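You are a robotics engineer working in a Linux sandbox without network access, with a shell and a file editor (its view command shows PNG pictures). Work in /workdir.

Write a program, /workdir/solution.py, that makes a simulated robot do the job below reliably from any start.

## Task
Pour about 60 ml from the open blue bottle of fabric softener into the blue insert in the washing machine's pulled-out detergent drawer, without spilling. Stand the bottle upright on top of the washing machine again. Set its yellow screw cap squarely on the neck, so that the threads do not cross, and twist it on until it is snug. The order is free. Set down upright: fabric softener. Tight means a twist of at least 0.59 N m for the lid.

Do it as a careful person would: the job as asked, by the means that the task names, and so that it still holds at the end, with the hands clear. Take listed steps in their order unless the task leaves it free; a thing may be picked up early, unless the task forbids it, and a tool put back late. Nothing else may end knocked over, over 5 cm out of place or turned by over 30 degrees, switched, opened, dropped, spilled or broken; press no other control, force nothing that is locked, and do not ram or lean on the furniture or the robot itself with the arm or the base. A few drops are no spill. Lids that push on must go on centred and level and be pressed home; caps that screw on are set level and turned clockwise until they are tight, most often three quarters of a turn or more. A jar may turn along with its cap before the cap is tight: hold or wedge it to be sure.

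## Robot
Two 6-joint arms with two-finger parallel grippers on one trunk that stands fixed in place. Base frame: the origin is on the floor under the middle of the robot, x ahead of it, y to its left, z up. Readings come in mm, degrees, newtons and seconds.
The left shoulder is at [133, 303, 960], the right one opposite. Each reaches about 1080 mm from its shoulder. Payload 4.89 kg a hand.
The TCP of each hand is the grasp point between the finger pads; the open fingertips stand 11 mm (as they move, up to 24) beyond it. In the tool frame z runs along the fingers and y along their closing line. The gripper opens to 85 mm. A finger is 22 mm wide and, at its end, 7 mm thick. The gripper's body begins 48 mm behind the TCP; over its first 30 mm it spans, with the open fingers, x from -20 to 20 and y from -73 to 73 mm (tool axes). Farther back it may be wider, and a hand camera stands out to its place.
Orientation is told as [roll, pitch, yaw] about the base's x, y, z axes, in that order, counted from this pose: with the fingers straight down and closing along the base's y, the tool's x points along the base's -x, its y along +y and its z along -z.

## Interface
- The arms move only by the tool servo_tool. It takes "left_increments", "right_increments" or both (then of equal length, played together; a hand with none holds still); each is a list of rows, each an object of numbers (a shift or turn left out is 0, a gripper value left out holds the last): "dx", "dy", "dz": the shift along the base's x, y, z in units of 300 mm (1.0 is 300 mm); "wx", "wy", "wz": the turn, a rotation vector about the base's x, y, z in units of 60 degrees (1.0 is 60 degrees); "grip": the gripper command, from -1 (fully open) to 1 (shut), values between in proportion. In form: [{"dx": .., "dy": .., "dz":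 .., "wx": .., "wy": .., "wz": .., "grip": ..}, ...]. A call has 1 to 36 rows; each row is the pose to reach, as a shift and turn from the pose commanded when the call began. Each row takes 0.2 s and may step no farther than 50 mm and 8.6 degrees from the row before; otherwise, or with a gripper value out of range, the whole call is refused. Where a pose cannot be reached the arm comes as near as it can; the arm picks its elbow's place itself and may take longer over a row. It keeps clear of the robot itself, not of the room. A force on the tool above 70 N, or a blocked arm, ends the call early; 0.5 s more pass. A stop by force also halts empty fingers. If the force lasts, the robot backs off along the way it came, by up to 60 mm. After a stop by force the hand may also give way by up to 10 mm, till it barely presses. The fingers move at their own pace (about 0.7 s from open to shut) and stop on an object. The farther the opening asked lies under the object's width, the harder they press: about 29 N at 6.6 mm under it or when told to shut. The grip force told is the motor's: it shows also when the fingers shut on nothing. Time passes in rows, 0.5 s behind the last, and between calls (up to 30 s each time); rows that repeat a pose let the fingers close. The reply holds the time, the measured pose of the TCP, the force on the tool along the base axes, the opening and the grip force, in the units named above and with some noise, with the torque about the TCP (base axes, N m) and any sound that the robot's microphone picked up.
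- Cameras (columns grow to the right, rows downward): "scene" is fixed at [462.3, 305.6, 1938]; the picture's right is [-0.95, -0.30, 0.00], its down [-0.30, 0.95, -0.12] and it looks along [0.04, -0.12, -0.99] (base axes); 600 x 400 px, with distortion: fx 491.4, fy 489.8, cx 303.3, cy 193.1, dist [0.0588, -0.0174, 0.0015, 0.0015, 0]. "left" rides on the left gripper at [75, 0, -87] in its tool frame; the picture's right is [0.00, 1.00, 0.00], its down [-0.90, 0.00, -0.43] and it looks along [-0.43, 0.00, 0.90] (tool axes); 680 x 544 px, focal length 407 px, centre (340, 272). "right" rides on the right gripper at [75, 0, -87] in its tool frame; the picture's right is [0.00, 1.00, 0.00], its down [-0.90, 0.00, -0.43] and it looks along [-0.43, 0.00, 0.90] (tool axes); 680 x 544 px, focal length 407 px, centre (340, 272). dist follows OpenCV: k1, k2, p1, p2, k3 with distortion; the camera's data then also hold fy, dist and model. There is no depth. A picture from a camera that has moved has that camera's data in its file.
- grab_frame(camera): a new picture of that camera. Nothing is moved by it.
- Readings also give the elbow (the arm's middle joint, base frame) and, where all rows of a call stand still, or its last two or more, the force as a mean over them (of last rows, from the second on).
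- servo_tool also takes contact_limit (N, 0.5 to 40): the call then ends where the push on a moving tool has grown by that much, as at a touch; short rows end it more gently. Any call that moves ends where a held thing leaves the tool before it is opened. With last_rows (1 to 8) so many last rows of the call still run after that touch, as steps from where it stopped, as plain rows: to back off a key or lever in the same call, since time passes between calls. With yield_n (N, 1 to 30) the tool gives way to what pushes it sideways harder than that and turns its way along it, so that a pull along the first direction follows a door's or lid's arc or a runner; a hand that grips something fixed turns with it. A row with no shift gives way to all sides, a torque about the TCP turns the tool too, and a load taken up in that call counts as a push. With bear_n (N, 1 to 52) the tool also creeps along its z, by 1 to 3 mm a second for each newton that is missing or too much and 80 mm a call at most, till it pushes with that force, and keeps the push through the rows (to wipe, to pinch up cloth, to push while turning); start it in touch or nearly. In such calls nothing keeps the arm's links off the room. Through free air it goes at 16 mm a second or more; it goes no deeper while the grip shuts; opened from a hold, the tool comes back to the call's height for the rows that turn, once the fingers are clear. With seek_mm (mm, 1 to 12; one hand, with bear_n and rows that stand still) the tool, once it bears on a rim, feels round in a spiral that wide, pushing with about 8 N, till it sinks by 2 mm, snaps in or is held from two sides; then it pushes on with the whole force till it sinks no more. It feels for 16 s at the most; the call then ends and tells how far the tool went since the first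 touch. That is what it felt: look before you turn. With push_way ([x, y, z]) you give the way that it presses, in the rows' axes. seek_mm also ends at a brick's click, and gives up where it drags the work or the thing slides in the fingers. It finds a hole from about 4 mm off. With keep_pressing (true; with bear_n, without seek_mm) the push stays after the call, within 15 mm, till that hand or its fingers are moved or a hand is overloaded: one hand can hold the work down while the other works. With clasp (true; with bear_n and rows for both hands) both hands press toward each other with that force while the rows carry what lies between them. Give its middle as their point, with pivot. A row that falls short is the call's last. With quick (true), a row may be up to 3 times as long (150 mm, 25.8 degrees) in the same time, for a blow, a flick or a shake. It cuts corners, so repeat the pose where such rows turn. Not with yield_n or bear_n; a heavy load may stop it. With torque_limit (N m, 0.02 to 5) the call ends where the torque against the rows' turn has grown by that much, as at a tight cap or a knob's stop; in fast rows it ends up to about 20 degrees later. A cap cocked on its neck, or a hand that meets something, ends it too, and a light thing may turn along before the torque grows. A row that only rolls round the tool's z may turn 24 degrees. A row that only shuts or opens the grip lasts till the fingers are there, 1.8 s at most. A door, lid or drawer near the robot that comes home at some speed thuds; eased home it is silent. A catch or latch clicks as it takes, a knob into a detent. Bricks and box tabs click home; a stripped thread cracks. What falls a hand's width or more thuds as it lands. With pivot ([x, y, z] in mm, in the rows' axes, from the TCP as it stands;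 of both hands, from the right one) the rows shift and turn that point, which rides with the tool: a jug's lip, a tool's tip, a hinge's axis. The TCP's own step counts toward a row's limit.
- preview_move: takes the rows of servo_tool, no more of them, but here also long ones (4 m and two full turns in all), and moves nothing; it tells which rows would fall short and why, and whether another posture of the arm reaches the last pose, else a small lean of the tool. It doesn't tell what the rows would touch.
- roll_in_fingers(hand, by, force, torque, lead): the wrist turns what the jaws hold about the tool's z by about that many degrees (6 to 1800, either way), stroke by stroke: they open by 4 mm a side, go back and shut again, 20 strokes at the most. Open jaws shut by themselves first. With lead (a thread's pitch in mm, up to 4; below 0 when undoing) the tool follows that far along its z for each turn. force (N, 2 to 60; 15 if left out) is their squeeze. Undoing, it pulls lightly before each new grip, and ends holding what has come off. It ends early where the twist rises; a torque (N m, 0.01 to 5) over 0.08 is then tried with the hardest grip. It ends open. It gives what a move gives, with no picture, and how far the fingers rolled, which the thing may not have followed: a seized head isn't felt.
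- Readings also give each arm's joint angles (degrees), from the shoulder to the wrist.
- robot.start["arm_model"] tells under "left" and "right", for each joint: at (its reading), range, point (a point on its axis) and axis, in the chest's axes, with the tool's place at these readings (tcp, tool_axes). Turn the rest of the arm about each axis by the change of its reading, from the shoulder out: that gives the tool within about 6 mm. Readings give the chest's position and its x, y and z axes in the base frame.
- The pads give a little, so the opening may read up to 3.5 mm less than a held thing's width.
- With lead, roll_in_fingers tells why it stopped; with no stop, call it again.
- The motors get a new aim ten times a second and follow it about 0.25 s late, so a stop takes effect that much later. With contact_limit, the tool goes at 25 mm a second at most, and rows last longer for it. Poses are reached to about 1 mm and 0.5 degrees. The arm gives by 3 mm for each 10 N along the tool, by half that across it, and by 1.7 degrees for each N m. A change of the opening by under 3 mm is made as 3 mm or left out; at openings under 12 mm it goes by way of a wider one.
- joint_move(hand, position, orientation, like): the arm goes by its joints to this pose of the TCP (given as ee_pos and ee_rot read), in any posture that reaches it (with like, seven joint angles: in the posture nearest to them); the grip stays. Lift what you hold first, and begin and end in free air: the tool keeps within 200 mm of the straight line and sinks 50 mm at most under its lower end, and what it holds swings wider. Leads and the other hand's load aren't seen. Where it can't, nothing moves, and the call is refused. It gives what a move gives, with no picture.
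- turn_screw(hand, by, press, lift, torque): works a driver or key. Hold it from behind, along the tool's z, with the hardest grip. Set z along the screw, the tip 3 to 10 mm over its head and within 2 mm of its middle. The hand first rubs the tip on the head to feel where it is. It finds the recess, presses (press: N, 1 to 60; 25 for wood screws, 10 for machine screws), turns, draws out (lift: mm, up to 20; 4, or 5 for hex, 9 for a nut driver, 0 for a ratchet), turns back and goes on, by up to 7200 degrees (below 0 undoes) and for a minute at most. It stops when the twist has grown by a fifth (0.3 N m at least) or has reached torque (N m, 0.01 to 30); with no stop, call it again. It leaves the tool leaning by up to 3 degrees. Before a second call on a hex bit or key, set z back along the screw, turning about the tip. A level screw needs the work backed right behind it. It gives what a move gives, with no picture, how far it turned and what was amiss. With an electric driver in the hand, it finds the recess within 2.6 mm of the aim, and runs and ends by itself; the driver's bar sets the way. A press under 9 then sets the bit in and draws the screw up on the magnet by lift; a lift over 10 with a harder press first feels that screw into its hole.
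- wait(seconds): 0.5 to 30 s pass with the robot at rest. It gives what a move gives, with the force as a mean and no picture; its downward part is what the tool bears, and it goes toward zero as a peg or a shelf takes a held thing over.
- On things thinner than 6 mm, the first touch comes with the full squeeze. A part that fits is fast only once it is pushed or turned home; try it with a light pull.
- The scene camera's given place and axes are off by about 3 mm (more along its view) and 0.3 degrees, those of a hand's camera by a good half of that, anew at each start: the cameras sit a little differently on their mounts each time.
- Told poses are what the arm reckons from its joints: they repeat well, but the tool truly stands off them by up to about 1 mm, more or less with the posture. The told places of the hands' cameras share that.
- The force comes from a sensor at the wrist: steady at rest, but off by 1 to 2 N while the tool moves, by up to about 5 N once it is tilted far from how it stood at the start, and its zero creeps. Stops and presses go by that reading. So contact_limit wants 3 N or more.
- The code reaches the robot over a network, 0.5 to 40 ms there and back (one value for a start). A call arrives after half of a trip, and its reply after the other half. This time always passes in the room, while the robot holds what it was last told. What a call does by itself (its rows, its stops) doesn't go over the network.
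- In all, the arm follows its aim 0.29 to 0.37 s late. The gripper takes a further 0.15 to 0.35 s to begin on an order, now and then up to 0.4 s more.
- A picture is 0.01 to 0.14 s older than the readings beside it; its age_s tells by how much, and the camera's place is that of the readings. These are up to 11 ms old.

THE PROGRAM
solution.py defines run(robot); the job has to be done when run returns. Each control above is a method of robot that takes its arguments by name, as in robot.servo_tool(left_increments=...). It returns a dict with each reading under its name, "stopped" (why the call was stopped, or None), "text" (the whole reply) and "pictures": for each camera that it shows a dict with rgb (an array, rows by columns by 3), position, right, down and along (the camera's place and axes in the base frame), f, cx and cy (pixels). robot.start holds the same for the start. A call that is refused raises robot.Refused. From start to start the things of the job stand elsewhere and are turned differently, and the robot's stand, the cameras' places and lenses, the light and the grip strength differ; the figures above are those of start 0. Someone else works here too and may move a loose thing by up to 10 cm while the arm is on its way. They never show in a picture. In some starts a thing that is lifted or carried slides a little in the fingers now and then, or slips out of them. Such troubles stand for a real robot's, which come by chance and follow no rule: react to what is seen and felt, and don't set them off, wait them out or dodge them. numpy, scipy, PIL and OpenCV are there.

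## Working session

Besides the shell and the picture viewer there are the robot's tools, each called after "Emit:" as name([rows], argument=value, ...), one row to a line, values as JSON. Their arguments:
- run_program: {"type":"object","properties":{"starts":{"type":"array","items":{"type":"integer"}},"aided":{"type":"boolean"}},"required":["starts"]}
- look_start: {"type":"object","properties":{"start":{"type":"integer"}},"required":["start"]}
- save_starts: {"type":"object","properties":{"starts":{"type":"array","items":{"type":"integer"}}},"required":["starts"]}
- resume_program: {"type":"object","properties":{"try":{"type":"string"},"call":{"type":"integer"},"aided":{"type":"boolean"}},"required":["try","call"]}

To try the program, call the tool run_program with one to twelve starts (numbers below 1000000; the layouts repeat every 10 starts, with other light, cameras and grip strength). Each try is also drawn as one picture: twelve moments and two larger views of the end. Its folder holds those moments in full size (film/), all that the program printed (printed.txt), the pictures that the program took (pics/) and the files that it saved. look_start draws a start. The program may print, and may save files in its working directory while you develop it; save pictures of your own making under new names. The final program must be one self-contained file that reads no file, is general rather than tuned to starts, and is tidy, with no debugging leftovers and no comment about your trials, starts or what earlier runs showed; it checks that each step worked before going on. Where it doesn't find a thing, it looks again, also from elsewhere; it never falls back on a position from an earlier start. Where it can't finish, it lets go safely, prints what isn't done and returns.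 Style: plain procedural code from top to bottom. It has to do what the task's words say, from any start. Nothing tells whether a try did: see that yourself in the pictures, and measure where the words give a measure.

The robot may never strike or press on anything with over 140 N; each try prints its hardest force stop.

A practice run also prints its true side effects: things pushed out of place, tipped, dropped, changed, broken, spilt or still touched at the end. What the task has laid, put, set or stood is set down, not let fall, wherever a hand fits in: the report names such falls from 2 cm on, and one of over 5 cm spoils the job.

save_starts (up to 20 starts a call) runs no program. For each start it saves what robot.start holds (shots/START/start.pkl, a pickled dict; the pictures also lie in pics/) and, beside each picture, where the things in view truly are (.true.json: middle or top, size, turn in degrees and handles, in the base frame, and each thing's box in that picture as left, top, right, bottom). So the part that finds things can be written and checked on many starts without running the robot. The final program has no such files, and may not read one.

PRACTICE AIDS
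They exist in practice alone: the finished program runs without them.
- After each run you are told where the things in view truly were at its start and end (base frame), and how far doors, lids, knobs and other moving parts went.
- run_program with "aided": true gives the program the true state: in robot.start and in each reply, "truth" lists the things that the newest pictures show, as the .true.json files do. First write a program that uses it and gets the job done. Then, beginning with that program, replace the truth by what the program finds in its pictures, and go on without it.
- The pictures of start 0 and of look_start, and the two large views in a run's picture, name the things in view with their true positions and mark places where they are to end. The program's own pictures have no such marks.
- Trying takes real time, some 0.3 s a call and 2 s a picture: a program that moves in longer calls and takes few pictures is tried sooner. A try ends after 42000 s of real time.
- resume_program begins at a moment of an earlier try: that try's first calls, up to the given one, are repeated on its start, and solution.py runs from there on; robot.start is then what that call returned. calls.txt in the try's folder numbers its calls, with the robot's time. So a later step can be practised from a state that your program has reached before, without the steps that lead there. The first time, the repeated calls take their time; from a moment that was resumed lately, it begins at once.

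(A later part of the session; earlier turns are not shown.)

```bash
cd /workdir && cat src/e_steps.py src/f_pour.py
```

```text
# ---------------------------------------------------------------- finding the things

def find_machine(w):
    """Find the insert and from it the machine, looking again with the hands elsewhere while that fails."""
    pictures = w.robot.start['pictures']
    for x, y, yaw in ((330, 200, 0), (300, 330, 30), (430, 170, -25), (None, None, None)):
        inserts = [sighting for picture in pictures.values() for sighting in sightings(w, picture, 'insert')]
        for _, insert in sorted(inserts, key=lambda sighting: -sighting[0]):
            score, machine = machine_from(pictures['scene'], insert)
            if score > .62:
                w.machine, w.things['insert'] = machine, insert
                return list(pictures.values())
        if x is None:
            raise Trouble('cannot find the drawer with the insert')
        for hand in sorted(HANDS, key=lambda hand: tool_of(w, hand)[1, 3] * mirror(hand)[1], reverse=True):
            side = -mirror(hand)[1]
            go_straight(w, hand, from_above([x, side * y, 1280], side * yaw), step=40., contact_limit=15)
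        pictures = dict(zip(('scene', *HANDS), look(w, 'scene', *HANDS)))


def hover(w, hands, spot, things):
    """Bring the first of the hands that can get there to APPROACH short of a grip at the spot from above."""
    for hand, lean in [(hand, lean) for hand in hands for lean in LEANS]:
        for avoid in (body_of(w, other(hand)), busy_arm(w, hand)):
            for grip in grips_from_above(w, hand, spot, things, avoid, (lean,)):
                travel(w, hand, backed(grip, APPROACH), without(w))
                return hand, grip
    return None, None


def find(w, name, hands):
    """Look for a thing on the top, with a hand's camera from one place after another while it does not show."""
    pictures = look(w, 'scene', *hands)
    for x, y in ((150, 150), (400, 150), (400, 330), (150, 330), (280, 0), (None, None)):
        seen = best_sighting(w, pictures, name, .55)
        if seen is not None:
            w.things[name] = seen
            return True
        if x is None:
            return False
        hand, _ = hover(w, hands, place(w.machine, [[x, y, TOP + RIM + 20]])[0], without(w))
        pictures = look(w, 'scene', hand) if hand else []


def survey(w):
    """Find the machine and what stands on it. The soap is only an obstacle, so a rough place will do for it."""
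    pictures = find_machine(w) if w.machine is None else look(w, 'scene', *HANDS)
    for name in ('bottle', 'cap', 'soap'):
        seen = best_sighting(w, pictures, name, .55)
        if seen is None and name not in w.things and not find(w, name, HANDS):
            seen = best_sighting(w, pictures, name)
        if seen is not None:
            w.things[name] = seen
        if name not in w.things and name != 'soap':
            raise Trouble(f'cannot find the {name} on the machine')


def has_stayed(w, hand, name, limit):
    """Look at a thing from close by, note where it is, and tell whether that is still where it was."""
    seen = best_sighting(w, look(w, hand), name, .55)
    if seen is None:
        return False
    stayed, w.things[name] = distance(seen, w.things[name]) < limit, seen
    return stayed


def close_in(w, hands, name):
    """Bring a hand over the cap or the bottle's neck and see exactly where it is. Returns the hand and a grip."""
    for _ in range(5):
        before = w.things[name]
        hand, grip = hover(w, hands, before[:3, 3] + NECK * UP * (name == 'bottle'), without(w, name))
        if hand is None:
            raise Trouble(f'cannot reach the {name}')
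        if has_stayed(w, hand, name, 25):
            return hand, pose(w.things[name][:3, 3] - before[:3, 3]) @ grip
        if w.things[name] is before and not find(w, name, [hand]):
            break
    raise Trouble(f'cannot find the {name} on the machine')


# ---------------------------------------------------------------- handling from above

def grip_from_above(w, hand, name, grip):
    """Go down to a thing and grip it. Returns False, with the hand drawn back, if it is not as it was any more."""
    go_straight(w, hand, backed(grip, 55), contact_limit=12)
    before = w.things[name]
    width = 42.5 if name == 'bottle' else 2 * CAP_HALF if abs(grip[:3, 1] @ before[:3, 2]) > .7 else 49.5
    if has_stayed(w, hand, name, 8) and w.things[name][:3, 2] @ before[:3, 2] > .97:
        go_straight(w, hand, pose(w.things[name][:3, 3] - before[:3, 3]) @ grip, contact_limit=12)
        if abs(set_grip(w, hand, SHUT) - width) < 3.5:
            w.things[name] = pose(w.things[name][:3, 3], before[:3, :3])
            w.grip, w.lifted[hand] = np.linalg.inv(w.things[name]) @ tool_of(w, hand), name
            return True
        set_grip(w, hand, OPEN)
    go_straight(w, hand, backed(grip, APPROACH))
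    return False


def move_over_top(w, name, moves):
    """Try the first clear one of the moves (hand, grip, target) from above. Returns False if none is clear.

    The thing is barely lifted. Only the cap may be taken higher, to get past something.
    """
    things = without(w, name)
    for hand, grip, target in islice(moves, 200):
        inside = np.linalg.inv(w.things[name]) @ grip
        load, end, avoid = load_of(HULLS[name], inside, 3), target @ inside, busy_arm(w, hand)
        if room_at(w, hand, 1, [raised(end, HOP), backed(end, APPROACH)], things, load, avoid)[1].min() < 0:
            continue
        way = way_between(w, hand, 1, raised(grip, HOP), raised(end, HOP), things, load, avoid, 25.)
        if way is not None and (name == 'cap' or np.ptp(tools_for(hand, way)[:, 2, 3]) < 5):
            break
    else:
        return False
    travel(w, hand, backed(grip, APPROACH), without(w))
    make_way(w, other(hand), swept(hand, way, load), 20)
    if grip_from_above(w, hand, name, grip):
        follow(w, hand, np.concatenate([route(tool_of(w, hand), raised(grip, HOP), step=10.), tools_for(hand, way)]))
        touch_down(w, hand, (target @ w.grip)[2, 3])
        w.things[name] = target
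        withdraw(w, hand)
    return True


# ---------------------------------------------------------------- the bottle

def either_way(bottle):
    """The two poses that the oval bottle shows alike."""
    return np.array([bottle, bottle @ standing(0, 0, 180, 0)])


def take_bottle(w):
    """Grip the standing bottle from the side, after moving it by its neck if the holder cannot get at it as it is."""
    pour = w.pour
    holder, capper = pour.holder, other(pour.holder)
    for _ in range(7):
        hand, grip = close_in(w, (capper, holder), 'bottle')
        bottles = either_way(w.things['bottle'])
        bottles = [bottle for bottle in bottles[station_room(w, pour, bottles) > -12] if leads_to_pour(w, pour, bottle)]
        if not bottles:
            here = w.things['bottle']
            targets = (target for station in stations(w, pour, here[:3, 3])
                       for target in sorted(either_way(station), key=lambda b: -b[:3, 0] @ here[:3, 0]))
            if not move_over_top(w, 'bottle', ((hand, grip, target) for target in targets)):
                raise Trouble('found no better place for the bottle')
            continue
        ready = backed(bottles[0] @ SIDE_GRIP, APPROACH)
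        travel(w, holder, ready, without(w), pour.wrist)
        if distance(tool_of(w, capper), backed(grip, APPROACH)) > 40:
            close_in(w, [capper], 'bottle')
        if distance(tool_of(w, holder), ready) > 10:
            continue
        for back in (75, 0):
            has_stayed(w, capper, 'bottle', 8) or find(w, 'bottle', [capper])
            bottle = max(either_way(w.things['bottle']), key=lambda b: b[:3, 0] @ bottles[0][:3, 0])
            if distance(bottle, bottles[0]) > 10 or np.linalg.norm(difference(bottle, bottles[0])[1]) > 10:
                break
            go_straight(w, holder, backed(bottle @ SIDE_GRIP, back), step=15.)
        else:
            if grip_bottle(w):
                return
        withdraw(w, holder)
    raise Trouble('cannot get a grip on the bottle')


def grip_bottle(w):
    """Shut the holder's fingers on the standing bottle and tell whether they have it across its flat sides."""
    holder = w.pour.holder
    w.tare, w.balance = moment_on(w), balance_in(SIDE_GRIP)
    w.gap = set_grip(w, holder, SHUT)
    tool = tool_of(w, holder)
    w.things['bottle'] = standing(*place(tool, [[0, 0, -SIDE_GRIP[0, 3]]])[0, :2], yaw_of(tool[:, 2:]))
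    w.hold = np.linalg.inv(w.things['bottle']) @ tool
    return 55 < w.gap < 69


def held_bottle(w):
    return tool_of(w, w.pour.holder) @ np.linalg.inv(w.hold)


def carry_bottle(w, goal):
    """Carry the upright bottle in short, slow steps. Returns False as soon as it slips or brushes against anything.

    The bottle is tapered, so a slip changes the fingers' gap. It is then taken to have sunk as far as it could.
    """
    holder = w.pour.holder
    gap, w.lifted[holder] = w.reply[holder + '_finger_gap'], 'bottle'
    go_straight(w, holder, raised(tool_of(w, holder), max(TOP + CARRY - held_bottle(w)[2, 3], 0)), step=10.)
    way = cleared_way(w, holder, goal @ w.hold, without(w, 'bottle'), w.pour.wrist, load_of(BOTTLE_HULL, w.hold, 10))
    for tool in tools_for(holder, way):
        stopped = servo(w, holder, increments(tool_of(w, holder), [tool]), contact_limit=6)
        w.things['bottle'] = held_bottle(w)
        if not is_holding(w, holder):
            raise Trouble('the bottle has slipped out')
        if stopped or not -4 < w.reply[holder + '_finger_gap'] - gap < 2.5:
            x, y, z = (np.linalg.inv(w.machine) @ held_bottle(w))[:3, 3]
            w.hold = raised(w.hold, z - (TOP if min(x, y) > 0 else INSERT_FOOT))
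            return False
    return True


def stand_bottle(w):
    """Bring the bottle in the holder's grip upright, set it down toward the middle of the top and let it settle."""
    holder = w.pour.holder
    if tilt_of(w) > 10:
        tilt_to(w, 0)
    station = next(stations(w, w.pour, place(w.machine, [[290, 240, TOP]])[0]), None)
    if station is None:
        raise Trouble('found no free place for the bottle')
    if not any(carry_bottle(w, raised(station, CARRY)) for _ in range(4)):
        raise Trouble('the bottle keeps slipping')
    touch_down(w, holder, (station @ w.hold)[2, 3])
    w.things['bottle'] = station
    set_grip(w, holder, OPEN)


def steady_bottle(w):
    """Grip the bottle again where it was set down."""
    go_straight(w, w.pour.holder, w.things['bottle'] @ SIDE_GRIP, step=10.)
    if not grip_bottle(w):
        raise Trouble('the bottle is not where it was set down')


# ---------------------------------------------------------------- pouring

ML = 0.0098             # the weight of a millilitre
SENSOR = 138.           # from the wrist's force sensor to the TCP
BALANCE = 80.           # the tilted bottle's centre of mass lies about this far from its foot
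SHORTFALL = 4.5         # ml that may be missing from the dose
STREAM = 16.            # ml/s, a stream that can be stopped in time
TAIL = 5.               # ml that still drip while the bottle is tilted back
DELAY = 0.35            # s by which the arm follows its orders


def moment_on(w):
    """The moment in N mm that bends the level holder's wrist down."""
    holder = w.pour.holder
    along = tool_of(w, holder)[:3, 2]
    moment = 1000 * np.array(w.reply[holder + '_torque']) + np.cross(SENSOR * along, w.reply[holder + '_contact_force'])
    return moment @ np.cross(UP, along)


def balance_in(hold):
    """The bottle's centre of mass in the frame of the holder's tool."""
    return place(np.linalg.inv(hold), [[0, 0, BALANCE]])[0]


def load_on(w):
    """What the holder bears, in ml. It is told by the moment at the wrist, which drifts less than the force."""
    return (moment_on(w) - w.tare) / (SENSOR + w.balance[2]) / ML


def weigh(w, count):
    """The holder's mean load over a number of small moves, each of which leaves the sensor with another error."""
    loads = []
    for _ in range(count):
        tool = tool_of(w, w.pour.holder)
        follow(w, w.pour.holder, [raised(tool, 5), tool, tool, tool])
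        loads.append(load_on(w))
    return np.mean(loads)


def tilt_of(w):
    return tip_of(held_bottle(w))


def tilts_toward(w, tilt, pace):
    now = tilt_of(w)
    return now + (tilt - now) * eased(abs(tilt - now) / pace)


def tilt_through(w, tilts):
    """Take the bottle through these tilts, one a row, with its lip kept over the aim."""
    follow(w, w.pour.holder, [pouring_pose(w.pour, tilt) @ w.hold for tilt in tilts])


def tilt_to(w, tilt):
    tilt_through(w, tilts_toward(w, tilt, 4))


def go_watch(w):
    """Take the capper to where its camera sees the insert, or at least out of the way of the pour."""
    capper = other(w.pour.holder)
    for watch in watch_poses(w, w.pour)[0][:12]:
        way = way_to(w, capper, watch, without(w), 1, body_of(w, w.pour.holder))
        if way is not None:
            return go_along(w, capper, way)
    make_way(w, capper, pour_sweep(w.pour))


def aim_at_insert(w):
    """Aim for where the insert shows now."""
    bottle = place(held_bottle(w), LOOKS['lifted bottle'][4])
    for camera in (other(w.pour.holder), 'scene'):
        seen = seen_near(*look(w, camera), 'insert', w.things['insert'], lambda n: standing(*n, 0), .45, bottle)
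        if seen is not None:
            w.things['insert'] = seen
            if np.linalg.norm(pouring_aim(w) - w.pour.aim) > 20:
                raise Trouble('the insert is not where it was')
            w.pour.aim = pouring_aim(w)
            return
    raise Trouble('cannot see the insert')


def has_slid(w):
    """Whether the fingers' gap has changed since the bottle's place in them was last known."""
    return abs(w.reply[w.pour.holder + '_finger_gap'] - w.gap) > .9


def check_hold(w, play=1.5):
    """See how the bottle sits in the fingers now. A shift by more than the play, or one that is felt, is a slide."""
    def slid(numbers):
        pads = SIDE_GRIP[:3, 3]
        return pose(pads + [numbers[0], 0, numbers[1]], turn([0, 1, 0], numbers[2])) @ pose(-pads)

    tool, insert = tool_of(w, w.pour.holder), place(w.things['insert'], LOOKS['insert'][4])
    for camera in (other(w.pour.holder), 'scene'):
        bottle = seen_near(*look(w, camera), 'lifted bottle', held_bottle(w), slid, .6, insert)
        if bottle is not None:
            w.hold = np.linalg.inv(bottle) @ tool
            balance = w.balance if camera == 'scene' else balance_in(w.hold)    # the far camera is too coarse for this
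            if has_slid(w) or np.linalg.norm((balance - w.balance) / [2, 1, 1]) > play:
                w.balance, w.gap, w.slides = balance, w.reply[w.pour.holder + '_finger_gap'], w.slides + 1
        if not has_slid(w):
            return
    raise Trouble('the bottle has slid in the fingers and does not show')


def weigh_tilted(w, count):
    """Weigh the tilted bottle, and again if it has slid in the fingers meanwhile."""
    for _ in range(3):
        slides, load = w.slides, weigh(w, count)
        check_hold(w)
        if w.slides == slides:
            break
    return load


def follow_stream(w, full, goal):
    """Keep still and count what leaves, until the stream breaks off or the goal is nearly out. Returns its rate.

    The torque tells the whole amount, but coarsely. The force at rest tells closely how fast it grows.
    """
    before, readings = w.poured, []
    for count in range(12):
        servo(w, w.pour.holder, [{}])
        readings.append((w.reply['time_s'], w.reply[w.pour.holder + '_mean force'][2] / ML, full - load_on(w)))
        times, forces, lost = np.array(readings).T
        w.poured = np.mean(lost - forces) + forces[-1]
        rate = np.diff(forces)[-1] / np.diff(times)[-1] if count else max(w.poured - before, STREAM)
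        if has_slid(w) or goal - TAIL - w.poured < 1.3 * rate or count > 1 and rate < 4:
            break
    return max(rate, 0.)


def pour_once(w, tilt, full):
    """Tilt the bottle so far, let it run, the last of it by time, and cut the stream. Returns the stream's rate.

    The goal is a little under the dose, since nothing can be taken back.
    A small amount would be gone before it could be felt, so all of it is poured by time.
    """
    rise, rate, goal = tilts_toward(w, tilt, 2.5), STREAM, DOSE - .15 * (DOSE - w.poured - 10)
    if DOSE - w.poured > 38:
        tilt_through(w, rise)
        rise, rate = [], follow_stream(w, full, goal)
    seconds = np.clip((goal - TAIL - w.poured) / rate - DELAY, 0, 1.5) if rate > 4 and not has_slid(w) else 0.
    w.poured += rate * (seconds + DELAY) + TAIL
    tilt_through(w, [*rise, *[tilt] * round(seconds / .2), tilt - 2, tilt - 4, tilt - 6])
    return rate


def pour_into_insert(w):
    """Pour what is missing from the dose, weigh how much that was, and top up while it is too little."""
    if not carry_bottle(w, pouring_pose(w.pour, 0)):
        raise Trouble('the bottle has slipped in the fingers')
    go_watch(w)
    tilt = min(90.9 - (weigh(w, 3) + w.poured - 430) / 40, 95)      # a fuller bottle runs over sooner
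    safe = tilt - 22
    tilt_to(w, safe)
    aim_at_insert(w)
    check_hold(w)
    tilt_to(w, safe)
    check_hold(w, play=0)
    full = weigh_tilted(w, 18) + w.poured
    for _ in range(16):
        if distance(w.hold, SIDE_GRIP) > 25:
            raise Trouble('the bottle has slid too far in the fingers')
        before, slides = w.poured, w.slides
        aim_at_insert(w)
        tilt_to(w, safe)
        rate = pour_once(w, tilt, full)
        meant = max(w.poured - before, TAIL)
        tilt_to(w, safe)
        check_hold(w)
        w.poured = full - weigh_tilted(w, 14)
        if w.poured > DOSE - SHORTFALL:
            return
        # The weaker the stream was and the more is missing, the farther next time. A slide may have tipped the bottle.
        rate *= (w.poured - before) / meant
        tilt += np.clip(1.2 - rate / 10, -.3, np.interp(DOSE - w.poured, [8, 30], [.35, 1.1]))
        tilt -= .6 * (w.slides > slides)
    raise Trouble('too little comes out of the bottle')
```

```bash
cd /workdir && cat src/g_cap.py src/h_run.py; cat dev/log.sh; ./build.sh dev/trace.py
```

```text
# ---------------------------------------------------------------- the cap

def cap_in_hand(w, picture):
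    """See where the cap sits in the capper's fingers and return its pose."""
    capper = other(w.pour.holder)
    tool = tool_of(w, capper)
    cap = seen_near(picture, 'cap', tool @ np.linalg.inv(w.grip), pose)
    if cap is None or not is_holding(w, capper):
        raise Trouble('the cap is not in the hand')
    w.grip = np.linalg.inv(cap) @ tool
    return cap


def ready_cap(w, hands):
    """Right and shift the cap until the capper can take it from straight above. Returns that grip."""
    for _ in range(9):
        hand, grip = close_in(w, hands, 'cap')
        if hand != w.pour.holder and grip[2, 2] < -.99 and tip_of(w.things['cap']) < 45:
            return grip
        if move_over_top(w, 'cap', cap_moves(w, hands)):
            continue
        if is_holding(w, w.pour.holder):
            break
        hand, grip = close_in(w, hands, 'bottle')
        if not move_over_top(w, 'bottle', [(hand, grip, target) for target in out_of_the_way(w, hands)]):
            break
    raise Trouble('cannot stand the cap upright within reach')


def take_cap(w):
    capper = other(w.pour.holder)
    for _ in range(4):
        grip = ready_cap(w, [capper])
        if grip_from_above(w, capper, 'cap', grip):
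            go_straight(w, capper, backed(grip, APPROACH))
            return cap_in_hand(w, *look(w, capper))
    raise Trouble('cannot get a grip on the cap')


def bring_cap(w):
    """Carry the held cap to just above and beside the neck, so that the hand's camera sees both. Returns the pose."""
    capper, holder, things = other(w.pour.holder), body_of(w, w.pour.holder), without(w, 'cap')
    load, rim = load_of(CAP_HULL, w.grip, 10), w.things['bottle'][:3, 3] + RIM * UP
    for grip in grips_from_above(w, capper, rim, without(w, 'bottle', 'cap'), holder):
        beside = grip @ pose([-35, 0, SHORT - w.grip[2, 3] - CAP_HALF - 35])
        way = way_to(w, capper, beside, things, 1, holder, load, 30.)
        if way is not None:
            go_along(w, capper, way)
            return beside
    raise Trouble('found no way to bring the cap over the neck')


def seat_cap(w, beside, seek):
    """Lower the held cap over the neck, level and centred, and tell whether it has sunk down to the thread."""
    capper = other(w.pour.holder)
    picture, = look(w, capper)
    cap, bottle = cap_in_hand(w, picture), best_sighting(w, [picture], 'bottle')
    mouths = [mouth_in(picture, guess) for guess in (w.things['bottle'], bottle) if guess is not None]
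    mouth = next((mouth for mouth in mouths if mouth is not None), None)
    if mouth is None and bottle is None:
        raise Trouble('cannot see the bottle under the cap')
    rim = bottle[:3, 3] + RIM * UP if mouth is None else mouth + (RIM - MOUTH) * UP
    over = pose(rim + (CAP_HALF + 6) * UP - cap[:3, 3]) @ pose(tool_of(w, capper)[:3, 3], beside[:3, :3])
    follow(w, capper, route(tool_of(w, capper), raised(over, 15), over, step=10.))
    go_straight(w, capper, over)
    for options in ({}, {'seek_mm': seek}):
        servo(w, capper, [{}] * 18, bear_n=8, **options)
        if cap_in_hand(w, *look(w, capper))[2, 3] < rim[2] - CAP_SEAT + 12:
            w.capped = True
            del w.lifted[capper]
            return True
    return False


def tighten_cap(w):
    """Screw the seated cap down. Tell whether it ran freely at first, as on a true thread, and bears a twist now."""
    capper, rolled = other(w.pour.holder), 0.
    slip = SHORT - w.grip[2, 3]
    if abs(slip) > 6:
        set_grip(w, capper, OPEN)
        go_straight(w, capper, raised(tool_of(w, capper), slip), step=10.)
        w.grip = raised(w.grip, slip)
    for _ in range(2):
        w.reply = w.robot.roll_in_fingers(hand=capper, by=540, force=25, torque=TWIST, lead=3)
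        rolled += w.reply['fingers rolled']
        if w.reply['stopped']:
            break
    if abs(set_grip(w, capper, SHUT) - 49) > 4:
        w.capped = False
        raise Trouble('the cap has come off the neck')
    if rolled < 150:
        return False
    slack = w.reply[capper + '_torque'][2]
    for _ in range(20):
        servo(w, capper, [{'wz': -.5 / 60}] * 3)
        if w.reply[capper + '_torque'][2] - slack > TWIST - .1:
            return True
    return False


def close_bottle(w):
    """Fit the cap on the bottle that the holder steadies. If it does not take, lift it off and fit it again."""
    capper = other(w.pour.holder)
    take_cap(w)
    beside = bring_cap(w)
    for seek in (4, 6, 8, 10):
        if seat_cap(w, beside, seek):
            if tighten_cap(w):
                return
            w.reply = w.robot.roll_in_fingers(hand=capper, by=-720, force=25, lead=-3)
            set_grip(w, capper, SHUT)
        tool = tool_of(w, capper)
        go_straight(w, capper, raised(tool, beside[2, 3] - tool[2, 3]), step=10., contact_limit=10)
        w.capped, w.lifted[capper] = False, 'cap'
        go_straight(w, capper, beside)
    raise Trouble('the cap does not take the thread')


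# ---------------------------------------------------------------- the job

def put_back(w, hand):
    """Set down what a hand has lifted: the holder's bottle on a station, any other thing where it came from."""
    name = w.lifted[hand]
    if abs(tool_of(w, hand)[2, 2]) < .5:
        return stand_bottle(w)
    home = w.things[name] @ w.grip
    travel(w, hand, raised(home, HOP), without(w, name), load=load_of(HULLS[name], w.grip, 3))
    touch_down(w, hand, home[2, 3])


def let_go(w):
    """Set down what is held and take the hands clear, the upper one first. What cannot be set down stays held."""
    for hand in sorted(HANDS, key=lambda hand: tool_of(w, hand)[2, 2]):
        try:
            if hand in w.lifted and is_holding(w, hand):
                put_back(w, hand)
            w.lifted.pop(hand, None)
            tcp = tool_of(w, hand)[:3, 3]
            if any(np.linalg.norm(place(w.things[name], hull) - tcp, axis=1).min() < 70
                   for name, hull in HULLS.items() if name in w.things):
                withdraw(w, hand)
            else:
                set_grip(w, hand, OPEN)
        except (Trouble, w.robot.Refused) as trouble:
            print(f'The {hand} hand could not let go: {trouble}.')


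def stands_closed(w):
    """Whether the bottle stands where it was left, with the cap on its neck."""
    expected = raised(w.things['bottle'], RIM - CAP_SEAT)
    for camera in (other(w.pour.holder), 'scene'):
        cap = seen_near(*look(w, camera), 'cap', expected, lambda n: standing(*n, 0))
        if cap is not None and distance(cap, expected) < 35:
            return True
    return False


def run(robot):
    w = SimpleNamespace(robot=robot, reply=robot.start, machine=None, things={}, lifted={},
                        poured=0., slides=0, caution=0., capped=False)
    tight = False
    for _ in range(8):
        try:
            survey(w)
            if w.poured <= DOSE - SHORTFALL:
                w.pour = choose_pour(w)
                take_bottle(w)
                pour_into_insert(w)
            else:
                ready_cap(w, (other(w.pour.holder), w.pour.holder))
                take_bottle(w)
            stand_bottle(w)
            steady_bottle(w)
            close_bottle(w)
            tight = True
        except (Trouble, robot.Refused) as trouble:
            print(f'A step failed: {trouble}.')
            w.caution += 6 * ('other arm' in str(trouble))      # keep the arms farther apart from now on
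        let_go(w)
        if w.capped or w.lifted:
            break
    if w.poured <= DOSE - SHORTFALL:
        print(f'Not done: only about {max(w.poured, 0):.0f} of {DOSE:.0f} ml are in the insert.')
    if w.lifted:
        print(f'Not done: the {" and the ".join(w.lifted.values())} could not be set down.')
    if not tight:
        print('Not done: the cap is not screwed on tight.')
    elif not stands_closed(w):
        print('Not done: the closed bottle does not show standing where it was left.')
    else:
        print(f'Done: about {w.poured:.0f} ml poured, and the bottle stands closed on the machine.')
#!/bin/bash
cut -c1-300 /workdir/runs/$1/printed.txt | sed -e 's/stopped in row.*asked.*//; s/.insert.*.bottle/bottle/' | grep -v "set_grip.*-> 8[45]" | cut -c1-${2:-200}
1583 solution.py
```

Emit:
run_program(starts=[72,71,78])

```text
start 72: the program ran to its end; ended at 351 s after 197 calls; force stops 0; side effects: none; picture: runs/046_start72/film.png
truly, at the start (base frame, mm): fabric softener middle [497.0, 192.0, 981.0], turned -97.0 degrees; detergent insert middle [455.0, 15.0, 766.0], turned 40.0 degrees; washing machine top top [640.0, 310.0, 850.0], turned -90.0 degrees
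truly, at the end (base frame, mm): fabric softener middle [472.0, 197.0, 981.0], turned -150.0 degrees; detergent insert middle [455.0, 15.0, 766.0], turned 40.0 degrees; washing machine top top [640.0, 310.0, 850.0], turned -90.0 degrees; lid middle [472.0, 197.0, 1099.0], turned -27.0 degrees; washing machine detergent drawer middle [454.0, -33.0, 763.0], slid to 170.0 (shut 0.0, open 170.0); washing machine programme dial middle [633.0, 68.0, 779.0], turned to 0.0 degrees (shut 0.0, open 300.0); gall soap bottle cap middle [790.0, 309.0, 1019.0], turned -90.0 degrees
truly, parts that move: washing machine detergent drawer slides from 0 (shut) to 170 (open) mm: 170 at the start, 170 to 170 on the way, 170 at the end; washing machine programme dial turns from 0 (shut) to 300 (open) degrees: 0 at the start, 0 to 0 on the way, 0 at the end; washing machine start key slides from 0 (shut) to 2 (open) mm: -0 at the start, -0 to -0 on the way, -0 at the end; washing machine power key slides from 0 (shut) to 2 (open) mm: -0 at the start, -0 to -0 on the way, -0 at the end; washing machine door turns from 0 (shut) to 125 (open) degrees: 0 at the start, 0 to 0 on the way, 0 at the end; tumble dryer programme dial turns from 0 (shut) to 210 (open) degrees: 0 at the start, 0 to 0 on the way, 0 at the end
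weigh  -> 440.181 tilt 67.3 tare 21 gap 61.2
       DIAG force -377.5 sd 12, torque sd 3.6 [439. 441. 438. 437. 443. 441. 438. 437. 434. 443. 436. 444. 442. 448.]
 181.0 check_hold  -> None share 0.38 lever 147.9 used 148.0 slides 0 lip error [ 0.5  0.  -0.3]
 181.0 aim_at_insert  -> None <[456.4  13.4 741. ] yaw 44> share 0.75
 186.1 pour_once  -> 16.000 asked 90.60 poured 64.0 real 38321
 188.1 check_hold  -> None share 0.25 lever 147.9 used 148.0 slides 0 lip error [ 0.5  0.  -0.3]
 208.4 weigh  -> 437.061 tilt 67.1 tare 21 gap 61.2
       DIAG force -368.4 sd 17, torque sd 3.2 [430. 435. 440. 435. 438. 437. 435. 440. 432. 441. 441. 438. 439. 438.]
 208.4 check_hold  -> None share 0.38 lever 147.9 used 148.0 slides 0 lip error [ 0.5  0.  -0.3]
 208.4 pour_into_insert  -> None 
 233.7 carry_bottle  -> True 
 238.2   servo right {'contact_limit': 4} p [466.9, 193.9, 960.2] F [2.7, -0.4, -2.7] gap 61.2 | stopped in row 20 (right hand): the force on the tool changed by as much as was asked; the commanded pose now 
 239.6 set_grip ['right'] -> 84.700 
 239.6 stand_bottle  -> None 
 242.8 set_grip ['right'] -> 61.500 29.0
 254.1 has_stayed ['left', 'cap'] -> True <[800.  218.9 868. ] yaw 0> share 0.88 
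 259.5 has_stayed ['left', 'cap'] -> True <[799.4 219.6 868. ] yaw 0> share 0.75 
 264.7 set_grip ['left'] -> 49.600 29.1
 270.7   servo left {'contact_limit': 4} p [823.4, 188.3, 878.2] F [0.0, -0.2, 0.8] gap 49.6 | stopped in row 15 (left hand): the force on the tool changed by as much as was asked; the commanded pose now l
 272.2 set_grip ['left'] -> 85.300 
 274.4 move_over_top ['cap'] -> True 
 276.5 has_stayed ['left', 'cap'] -> True <[824.7 189.2 868. ] yaw 0> share 0.66 
 280.0 has_stayed ['left', 'cap'] -> True <[824.4 189.5 868. ] yaw 0> share 0.72 
 285.0 set_grip ['left'] -> 49.000 29.1
 287.3 cap_in_hand  -> <[825.  189.5 992.6] yaw 0> share 1.00 
 287.3 take_cap  -> <[825.  189.5 992.6] yaw 0> 
 291.8 cap_in_hand  -> <[ 509.2  188.6 1165.6] yaw -15> share 0.94 
 299.6   servo left {'bear_n': 8} p [475.5, 200.9, 1111.5] F [0.18, 0.44, 2.55] gap 49.0 | 
 299.6 cap_in_hand  -> <[ 475.6  201.1 1101.4] yaw -15> share 0.91 
 299.6 seat_cap  -> True mouth [ 475.5  200.9 1087. ]
 330.8 set_grip ['left'] -> 49.300 29.9
 344.5 tighten_cap  -> True ([-0.19, -0.26, 0.69], [-0.06, 0.14, -0.42], [475.8, 199.3, 1110.4])
 345.7 set_grip ['left'] -> 85.300 
 349.2 set_grip ['right'] -> 85.300 
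Done: about 57 ml poured, and the bottle stands closed on the machine.

start 71: the program ran to its end; ended at 429 s after 265 calls; force stops 0; side effects: none; picture: runs/046_start71/film.png
truly, at the start (base frame, mm): fabric softener middle [568.0, 220.0, 981.0], turned -100.0 degrees; detergent insert middle [454.0, -8.0, 766.0], turned 0.0 degrees; washing machine top top [640.0, 310.0, 850.0], turned -90.0 degrees
truly, at the end (base frame, mm): fabric softener middle [555.0, 301.0, 981.0], turned -131.0 degrees; detergent insert middle [454.0, -8.0, 766.0], turned 0.0 degrees; washing machine top top [640.0, 310.0, 850.0], turned -90.0 degrees; lid middle [555.0, 301.0, 1099.0], turned -145.0 degrees; gall soap bottle cap middle [672.0, 410.0, 1019.0], turned -90.0 degrees; washing machine programme dial middle [633.0, 68.0, 779.0], turned to 0.0 degrees (shut 0.0, open 300.0); gall soap bottle middle [672.0, 410.0, 938.0], turned -90.0 degrees; washing machine detergent drawer middle [454.0, -33.0, 763.0], slid to 170.0 (shut 0.0, open 170.0)
truly, parts that move: washing machine detergent drawer slides from 0 (shut) to 170 (open) mm: 170 at the start, 170 to 170 on the way, 170 at the end; washing machine programme dial turns from 0 (shut) to 300 (open) degrees: 0 at the start, 0 to 0 on the way, 0 at the end; washing machine start key slides from 0 (shut) to 2 (open) mm: -0 at the start, -0 to -0 on the way, -0 at the end; washing machine power key slides from 0 (shut) to 2 (open) mm: -0 at the start, -0 to -0 on the way, -0 at the end; washing machine door turns from 0 (shut) to 125 (open) degrees: 0 at the start, 0 to 0 on the way, 0 at the end; tumble dryer programme dial turns from 0 (shut) to 210 (open) degrees: 0 at the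 start, 0 to 0 on the way, 0 at the end
0 asked 92.99 poured 57.5 real 38843
 252.0 check_hold  -> None share 0.38 lever 147.1 used 146.9 slides 2 lip error [-3.5 -0.1 12.1]
 271.9 weigh  -> 422.826 tilt 67.9 tare -93 gap 58.4
       DIAG force -261.3 sd 15, torque sd 7.4 [413. 432. 427. 408. 437. 427. 428. 426. 423. 421. 422. 417. 416. 422.]
 271.9 check_hold  -> None share 0.34 lever 147.1 used 146.9 slides 2 lip error [-3.5 -0.1 12.1]
 271.9 aim_at_insert  -> None <[452.1  -9.3 741. ] yaw 90> share 1.00
 277.3 pour_once  -> 16.000 asked 92.77 poured 65.4 real 39122
 279.5 check_hold  -> None share 0.34 lever 147.1 used 146.9 slides 2 lip error [-3.5 -0.1 12.1]
 299.4 weigh  -> 421.045 tilt 68.1 tare -93 gap 58.4
       DIAG force -255.0 sd 18, torque sd 5.8 [423. 417. 426. 422. 428. 428. 429. 413. 417. 422. 421. 422. 408. 418.]
 299.4 check_hold  -> None share 0.34 lever 147.1 used 146.9 slides 2 lip error [-3.5 -0.1 12.1]
 299.4 pour_into_insert  -> None 
 327.7 carry_bottle  -> True 
 331.9   servo right {'contact_limit': 4} p [549.1, 293.7, 950.1] F [4.2, -1.1, -1.2] gap 58.4 | stopped in row 18 (right hand): the force on the tool changed by as much as was asked; the commanded pose now 
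 333.1 set_grip ['right'] -> 84.800 
 333.1 stand_bottle  -> None 
 336.1 set_grip ['right'] -> 60.800 41.5
 339.7 has_stayed ['left', 'cap'] -> True <[799.5 219.5 868. ] yaw 0> share 0.66 
 343.3 has_stayed ['left', 'cap'] -> True <[799.2 219.7 868. ] yaw 0> share 0.75 
 348.4 set_grip ['left'] -> 49.600 41.0
 350.7 cap_in_hand  -> <[801.8 220.5 989.6] yaw 0> share 1.00 
 350.7 take_cap  -> <[801.8 220.5 989.6] yaw 0> 
 354.6 cap_in_hand  -> <[ 590.2  300.6 1166.3] yaw 0> share 1.00 
 362.2   servo left {'bear_n': 8} p [554.2, 300.7, 1140.6] F [-0.86, -0.01, 6.35] gap 49.6 | 
 362.2 cap_in_hand  -> <[ 555.6  301.7 1127.4] yaw 0> share 1.00 
 370.5   servo left {'bear_n': 8, 'seek_mm': 4} p [557.4, 300.7, 1112.7] F [-0.45, 0.02, 5.86] gap 49.6 | the left tool went since the first touch: [3.5, 0.0, -27.9] / stopped in row 18 (left hand): it sank and bears again, or is held from two sides; the commanded pose is now t
 370.5 cap_in_hand  -> <[ 559.1  301.1 1099.1] yaw -0> share 0.97 
 370.5 seat_cap  -> True mouth [ 556.3  301.4 1087. ]
 413.4 set_grip ['left'] -> 50.000 41.7
 421.9 tighten_cap  -> True ([0.03, 0.12, 0.72], [-0.1, 0.17, -0.07], [557.6, 301.9, 1113.3])
 423.3 set_grip ['left'] -> 85.200 
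 426.7 set_grip ['right'] -> 84.800 
Done: about 57 ml poured, and the bottle stands closed on the machine.

start 78: the program ran to its end; ended at 520 s after 311 calls; force stops 0; side effects: none; picture: runs/046_start78/film.png
truly, at the start (base frame, mm): fabric softener middle [466.0, 274.0, 981.0], turned 13.0 degrees; detergent insert middle [397.0, 39.0, 766.0], turned 169.0 degrees; washing machine top top [590.0, 310.0, 850.0], turned -90.0 degrees; gall soap bottle cap middle [740.0, 475.0, 1019.0], turned -90.0 degrees
truly, at the end (base frame, mm): fabric softener middle [397.0, 194.0, 981.0], turned -35.0 degrees; detergent insert middle [397.0, 39.0, 766.0], turned 169.0 degrees; washing machine top top [590.0, 310.0, 850.0], turned -90.0 degrees; lid middle [397.0, 194.0, 1098.0], turned -20.0 degrees; washing machine detergent drawer middle [404.0, -33.0, 763.0], slid to 170.0 (shut 0.0, open 170.0)
truly, parts that move: washing machine programme dial turns from 0 (shut) to 300 (open) degrees: 0 at the start, 0 to 0 on the way, 0 at the end; washing machine detergent drawer slides from 0 (shut) to 170 (open) mm: 170 at the start, 170 to 170 on the way, 170 at the end; washing machine start key slides from 0 (shut) to 2 (open) mm: -0 at the start, -0 to -0 on the way, -0 at the end; washing machine power key slides from 0 (shut) to 2 (open) mm: -0 at the start, -0 to -0 on the way, -0 at the end; tumble dryer programme dial turns from 0 (shut) to 210 (open) degrees: 0 at the start, 0 to 0 on the way, 0 at the end; washing machine door turns from 0 (shut) to 125 (open) degrees: 0 at the start, 0 to 0 on the way, 0 at the end
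, -2.8, -5.6] gap 58.1 | stopped in row 21 (right hand): the force on the tool changed by as much as was asked; the commanded pose now 
 408.4   servo right {'contact_limit': 4} p [400.1, 190.8, 949.2] F [-4.1, -2.6, -6.5] gap 58.1 | stopped in row 3 (right hand): the force on the tool changed by as much as was asked; the commanded pose now l
 409.6   servo right {'contact_limit': 4} p [400.2, 190.9, 949.1] F [-4.0, -2.7, -5.5] gap 58.1 | stopped in row 3 (right hand): the force on the tool changed by as much as was asked; the commanded pose now l
 411.0 set_grip ['right'] -> 85.100 
 411.0 stand_bottle  -> None 
 411.0 put_back ['right'] -> None 
 411.9 set_grip ['right'] -> 85.100 
 414.1 survey  -> None {'insert': '<[403.5  31.4 741. ] yaw 1>', 'bottle': '<[394.8 190.6 850. ] yaw -31>', 'cap': '<[752.1 214.9 868. ] yaw 0>', 'soap': '<[739.2 474.  850. ] yaw -8>'}
 424.0 has_stayed ['left', 'cap'] -> True <[749.8 219.3 868. ] yaw 0> share 0.66 
 427.8 has_stayed ['left', 'bottle'] -> True <[390.  195.2 850. ] yaw -34> share 0.41 
 428.7 has_stayed ['left', 'bottle'] -> True <[390.  195.1 850. ] yaw -34> share 0.38 
 430.6 has_stayed ['left', 'bottle'] -> True <[390.1 195.1 850. ] yaw -34> share 0.38 
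 434.9 set_grip ['right'] -> 60.700 35.6
 434.9 take_bottle  -> None 
 437.4 carry_bottle  -> True 
 441.8   servo right {'contact_limit': 4} p [403.7, 188.0, 959.9] F [-4.3, -2.8, -5.7] gap 60.7 | stopped in row 20 (right hand): the force on the tool changed by as much as was asked; the commanded pose now 
 443.3 set_grip ['right'] -> 85.100 
 443.3 stand_bottle  -> None 
 446.2 set_grip ['right'] -> 60.700 35.3
 449.9 has_stayed ['left', 'cap'] -> True <[750.1 219.4 868. ] yaw 0> share 0.69 
 453.4 has_stayed ['left', 'cap'] -> True <[750.5 219.3 868. ] yaw 0> share 0.72 
 458.6 set_grip ['left'] -> 49.600 35.5
 460.9 cap_in_hand  -> <[749.4 218.7 991. ] yaw -1> share 1.00 
 460.9 take_cap  -> <[749.4 218.7 991. ] yaw -1> 
 465.6 cap_in_hand  -> <[ 427.1  183.6 1165.7] yaw -16> share 0.97 
 473.2   servo left {'bear_n': 8} p [394.9, 192.4, 1112.3] F [0.11, 0.9, 2.39] gap 49.6 | 
 473.2 cap_in_hand  -> <[ 394.   191.6 1100. ] yaw -16> share 0.97 
 473.2 seat_cap  -> True mouth None
 504.5 set_grip ['left'] -> 48.800 35.0
 513.2 tighten_cap  -> True ([-0.18, 0.21, 0.93], [0.38, -0.02, -1.59], [395.8, 193.2, 1110.3])
 514.4 set_grip ['left'] -> 85.100 
 518.1 set_grip ['right'] -> 84.700 
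Done: about 61 ml poured, and the bottle stands closed on the machine.
```

```bash
cd /workdir && dev/log.sh 046_start78 170 | grep -v DIAG | head -120
```

```text
   0.0 survey  -> None {bottle': '<[467.5 269.8 850. ] yaw 13>', 'cap': '<[749.5 214.2 868. ] yaw 0>', 'soap': '<[739.2 474.  850. ] yaw -8>'}
   0.0 choose_pour  -> right yaw 150 side -1 wrist 1 aim [399.   24.2] lip 884 
   5.9 has_stayed ['left', 'bottle'] -> True <[464.7 272.6 850. ] yaw 14> share 0.94 
  10.5 has_stayed ['left', 'bottle'] -> True <[463.8 272.8 850. ] yaw -167> share 0.88 
  15.4 set_grip ['left'] -> 41.100 35.0
  23.8   servo left {'contact_limit': 4} p [395.8, 192.6, 1103.8] F [-0.4, 0.2, -3.1] gap 41.1 | 
  27.5 move_over_top ['bottle'] -> True 
  28.8 has_stayed ['left', 'bottle'] -> True <[393.3 193.2 850. ] yaw 151> share 0.62 
  33.5 has_stayed ['left', 'bottle'] -> True <[395.5 191.6 850. ] yaw 150> share 0.84 
  35.2 has_stayed ['left', 'bottle'] -> True <[395.6 191.5 850. ] yaw 150> share 0.84 
  39.4 set_grip ['right'] -> 60.700 35.2
  39.4 take_bottle  -> None 
  53.0 carry_bottle  -> True 
  64.7 weigh  -> 431.789 tilt 0.1 tare -62 gap 60.7
  70.9 aim_at_insert FAILED Trouble('the insert is not where it was')
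  70.9 pour_into_insert FAILED Trouble('the insert is not where it was')
A step failed: the insert is not where it was.
  93.7 carry_bottle  -> True 
  98.0   servo right {'contact_limit': 4} p [404.8, 188.3, 960.3] F [-3.4, -3.4, -6.0] gap 60.7 | 
  99.2 stand_bottle  -> None 
  99.2 put_back ['right'] -> None 
 102.3 survey  -> None {bottle': '<[400.4 187.6 850. ] yaw -27>', 'cap': '<[751.9 214.9 868. ] yaw 0>', 'soap': '<[739.2 474.  850. ] yaw -8>'}
 102.3 choose_pour  -> right yaw 150 side -1 wrist 1 aim [422.7  22.2] lip 884 
 113.8 has_stayed ['left', 'bottle'] -> True <[395.8 192.4 850. ] yaw -30> share 0.81 
 114.8 has_stayed ['left', 'bottle'] -> True <[395.9 192.5 850. ] yaw 150> share 0.81 
 116.7 has_stayed ['left', 'bottle'] -> True <[395.8 192.5 850. ] yaw 150> share 0.84 
 121.0 set_grip ['right'] -> 60.700 34.9
 121.0 take_bottle  -> None 
 134.9 carry_bottle  -> True 
 147.1 weigh  -> 431.417 tilt 0.2 tare -68 gap 60.3
 153.1 aim_at_insert  -> None <[403.7  32.2 741. ] yaw 0> share 0.59
 153.1 check_hold  -> None share 0.81 lever 143.6 used 143.6 slides 1 lip error [-4.6 -0.5  6.9]
 154.1 check_hold  -> None share 0.41 lever 143.6 used 143.6 slides 1 lip error [-4.6 -0.5  6.9]
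 180.1 weigh  -> 456.617 tilt 68.9 tare -68 gap 60.3
 180.1 check_hold  -> None share 0.41 lever 143.6 used 143.6 slides 1 lip error [-4.6 -0.5  6.9]
 180.1 aim_at_insert  -> None <[403.2  31.7 741. ] yaw 0> share 0.56
 185.3   still tilt 91.07 F -694.9 W 450.2
 186.2   still tilt 91.07 F -693.9 W 445.0
 187.0   still tilt 91.07 F -687.8 W 440.5
 187.8   still tilt 91.07 F -691.8 W 442.7
 187.8 follow_stream  -> 0.000 tilt 91.07 poured 12.3
 189.1 pour_once  -> 0.000 asked 90.86 poured 17.3 real 37747
 191.1 check_hold  -> None share 0.41 lever 143.6 used 143.6 slides 1 lip error [-4.6 -0.5  6.9]
 211.4 weigh  -> 438.033 tilt 69.0 tare -68 gap 60.3
 211.4 check_hold  -> None share 0.41 lever 143.6 used 143.6 slides 1 lip error [-4.6 -0.5  6.9]
 211.4 aim_at_insert  -> None <[403.6  31.9 741. ] yaw 1> share 0.56
 216.8   still tilt 91.87 F -672.4 W 425.5
 216.8 follow_stream  -> 16.000 tilt 91.87 poured 31.1
 218.9 pour_once  -> 16.000 asked 91.96 poured 55.3 real 38097
 220.9 check_hold  -> None share 0.41 lever 143.6 used 143.6 slides 1 lip error [-4.6 -0.5  6.9]
 241.2 weigh  -> 405.789 tilt 69.0 tare -68 gap 60.3
 241.2 check_hold  -> None share 0.41 lever 143.6 used 143.6 slides 1 lip error [-4.6 -0.5  6.9]
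 241.2 aim_at_insert  -> None <[403.7  31.4 741. ] yaw 1> share 0.53
 246.3 pour_once  -> 16.000 asked 91.76 poured 61.4 real 38369
 248.4 check_hold  -> None share 0.41 lever 143.6 used 143.6 slides 1 lip error [-4.6 -0.5  6.9]
 268.6 weigh  -> 404.898 tilt 68.8 tare -68 gap 60.3
 268.6 check_hold  -> None share 0.41 lever 143.6 used 143.6 slides 1 lip error [-4.6 -0.5  6.9]
 268.6 aim_at_insert  -> None <[403.7  31.4 741. ] yaw 1> share 0.53
 273.8 pour_once  -> 16.000 asked 92.12 poured 62.3 real 38625
 275.9 check_hold  -> None share 0.41 lever 143.6 used 143.6 slides 1 lip error [-4.6 -0.5  6.9]
 296.1 weigh  -> 406.385 tilt 68.8 tare -68 gap 60.3
 296.1 check_hold  -> None share 0.41 lever 143.6 used 143.6 slides 1 lip error [-4.6 -0.5  6.9]
 296.1 aim_at_insert  -> None <[403.9  31.5 741. ] yaw 1> share 0.53
 301.3 pour_once  -> 16.000 asked 92.53 poured 60.8 real 38890
 303.3 check_hold  -> None share 0.41 lever 143.6 used 143.6 slides 1 lip error [-4.6 -0.5  6.9]
 323.6 weigh  -> 403.099 tilt 69.1 tare -68 gap 59.9
 323.6 check_hold  -> None share 0.41 lever 143.6 used 143.6 slides 1 lip error [-4.6 -0.5  6.9]
 323.6 aim_at_insert  -> None <[403.9  31.5 741. ] yaw 1> share 0.53
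 328.8 pour_once  -> 16.000 asked 92.88 poured 64.1 real 39131
 330.8 check_hold  -> None share 0.47 lever 143.6 used 143.6 slides 1 lip error [-4.6 -0.5  6.9]
 351.1 weigh  -> 406.231 tilt 69.0 tare -68 gap 59.9
 351.1 check_hold  -> None share 0.41 lever 143.6 used 143.6 slides 1 lip error [-4.6 -0.5  6.9]
 351.1 aim_at_insert  -> None <[403.5  31.4 741. ] yaw 1> share 0.53
 356.4 pour_once  -> 16.000 asked 93.28 poured 61.0 real 39350
 358.7 check_hold  -> None share 0.41 lever 143.6 used 143.6 slides 1 lip error [-4.6 -0.5  6.9]
 379.6 weigh  -> 402.989 tilt 68.9 tare -68 gap 58.8
 379.6 check_hold FAILED Trouble('the bottle has slid in the fingers and does not show')
 379.6 pour_intobottle has slid in the fingers and does not show')
A step failed: the bottle has slid in the fingers and does not show.
 402.5 carry_bottle  -> True 
 407.3   servo right {'contact_limit': 4} p [400.6, 190.5, 949.8] F [-3.9, -2.8, -5.6] gap 58.1 | 
 408.4   servo right {'contact_limit': 4} p [400.1, 190.8, 949.2] F [-4.1, -2.6, -6.5] gap 58.1 | 
 409.6   servo right {'contact_limit': 4} p [400.2, 190.9, 949.1] F [-4.0, -2.7, -5.5] gap 58.1 | 
 411.0 stand_bottle  -> None 
 411.0 put_back ['right'] -> None 
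 414.1 survey  -> None {bottle': '<[394.8 190.6 850. ] yaw -31>', 'cap': '<[752.1 214.9 868. ] yaw 0>', 'soap': '<[739.2 474.  850. ] yaw -8>'}
 424.0 has_stayed ['left', 'cap'] -> True <[749.8 219.3 868. ] yaw 0> share 0.66 
 427.8 has_stayed ['left', 'bottle'] -> True <[390.  195.2 850. ] yaw -34> share 0.41 
 428.7 has_stayed ['left', 'bottle'] -> True <[390.  195.1 850. ] yaw -34> share 0.38 
 430.6 has_stayed ['left', 'bottle'] -> True <[390.1 195.1 850. ] yaw -34> share 0.38 
 434.9 set_grip ['right'] -> 60.700 35.6
 434.9 take_bottle  -> None 
 437.4 carry_bottle  -> True 
 441.8   servo right {'contact_limit': 4} p [403.7, 188.0, 959.9] F [-4.3, -2.8, -5.7] gap 60.7 | 
 443.3 stand_bottle  -> None 
 446.2 set_grip ['right'] -> 60.700 35.3
 449.9 has_stayed ['left', 'cap'] -> True <[750.1 219.4 868. ] yaw 0> share 0.69 
 453.4 has_stayed ['left', 'cap'] -> True <[750.5 219.3 868. ] yaw 0> share 0.72 
 458.6 set_grip ['left'] -> 49.600 35.5
 460.9 cap_in_hand  -> <[749.4 218.7 991. ] yaw -1> share 1.00 
 460.9 take_cap  -> <[749.4 218.7 991. ] yaw -1> 
 465.6 cap_in_hand  -> <[ 427.1  183.6 1165.7] yaw -16> share 0.97 
 473.2   servo left {'bear_n': 8} p [394.9, 192.4, 1112.3] F [0.11, 0.9, 2.39] gap 49.6 | 
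 473.2 cap_in_hand  -> <[ 394.   191.6 1100. ] yaw -16> share 0.97 
 473.2 seat_cap  -> True mouth None
 504.5 set_grip ['left'] -> 48.800 35.0
 513.2 tighten_cap  -> True ([-0.18, 0.21, 0.93], [0.38, -0.02, -1.59], [395.8, 193.2, 1110.3])
Done: about 61 ml poured, and the bottle stands closed on the machine.
```

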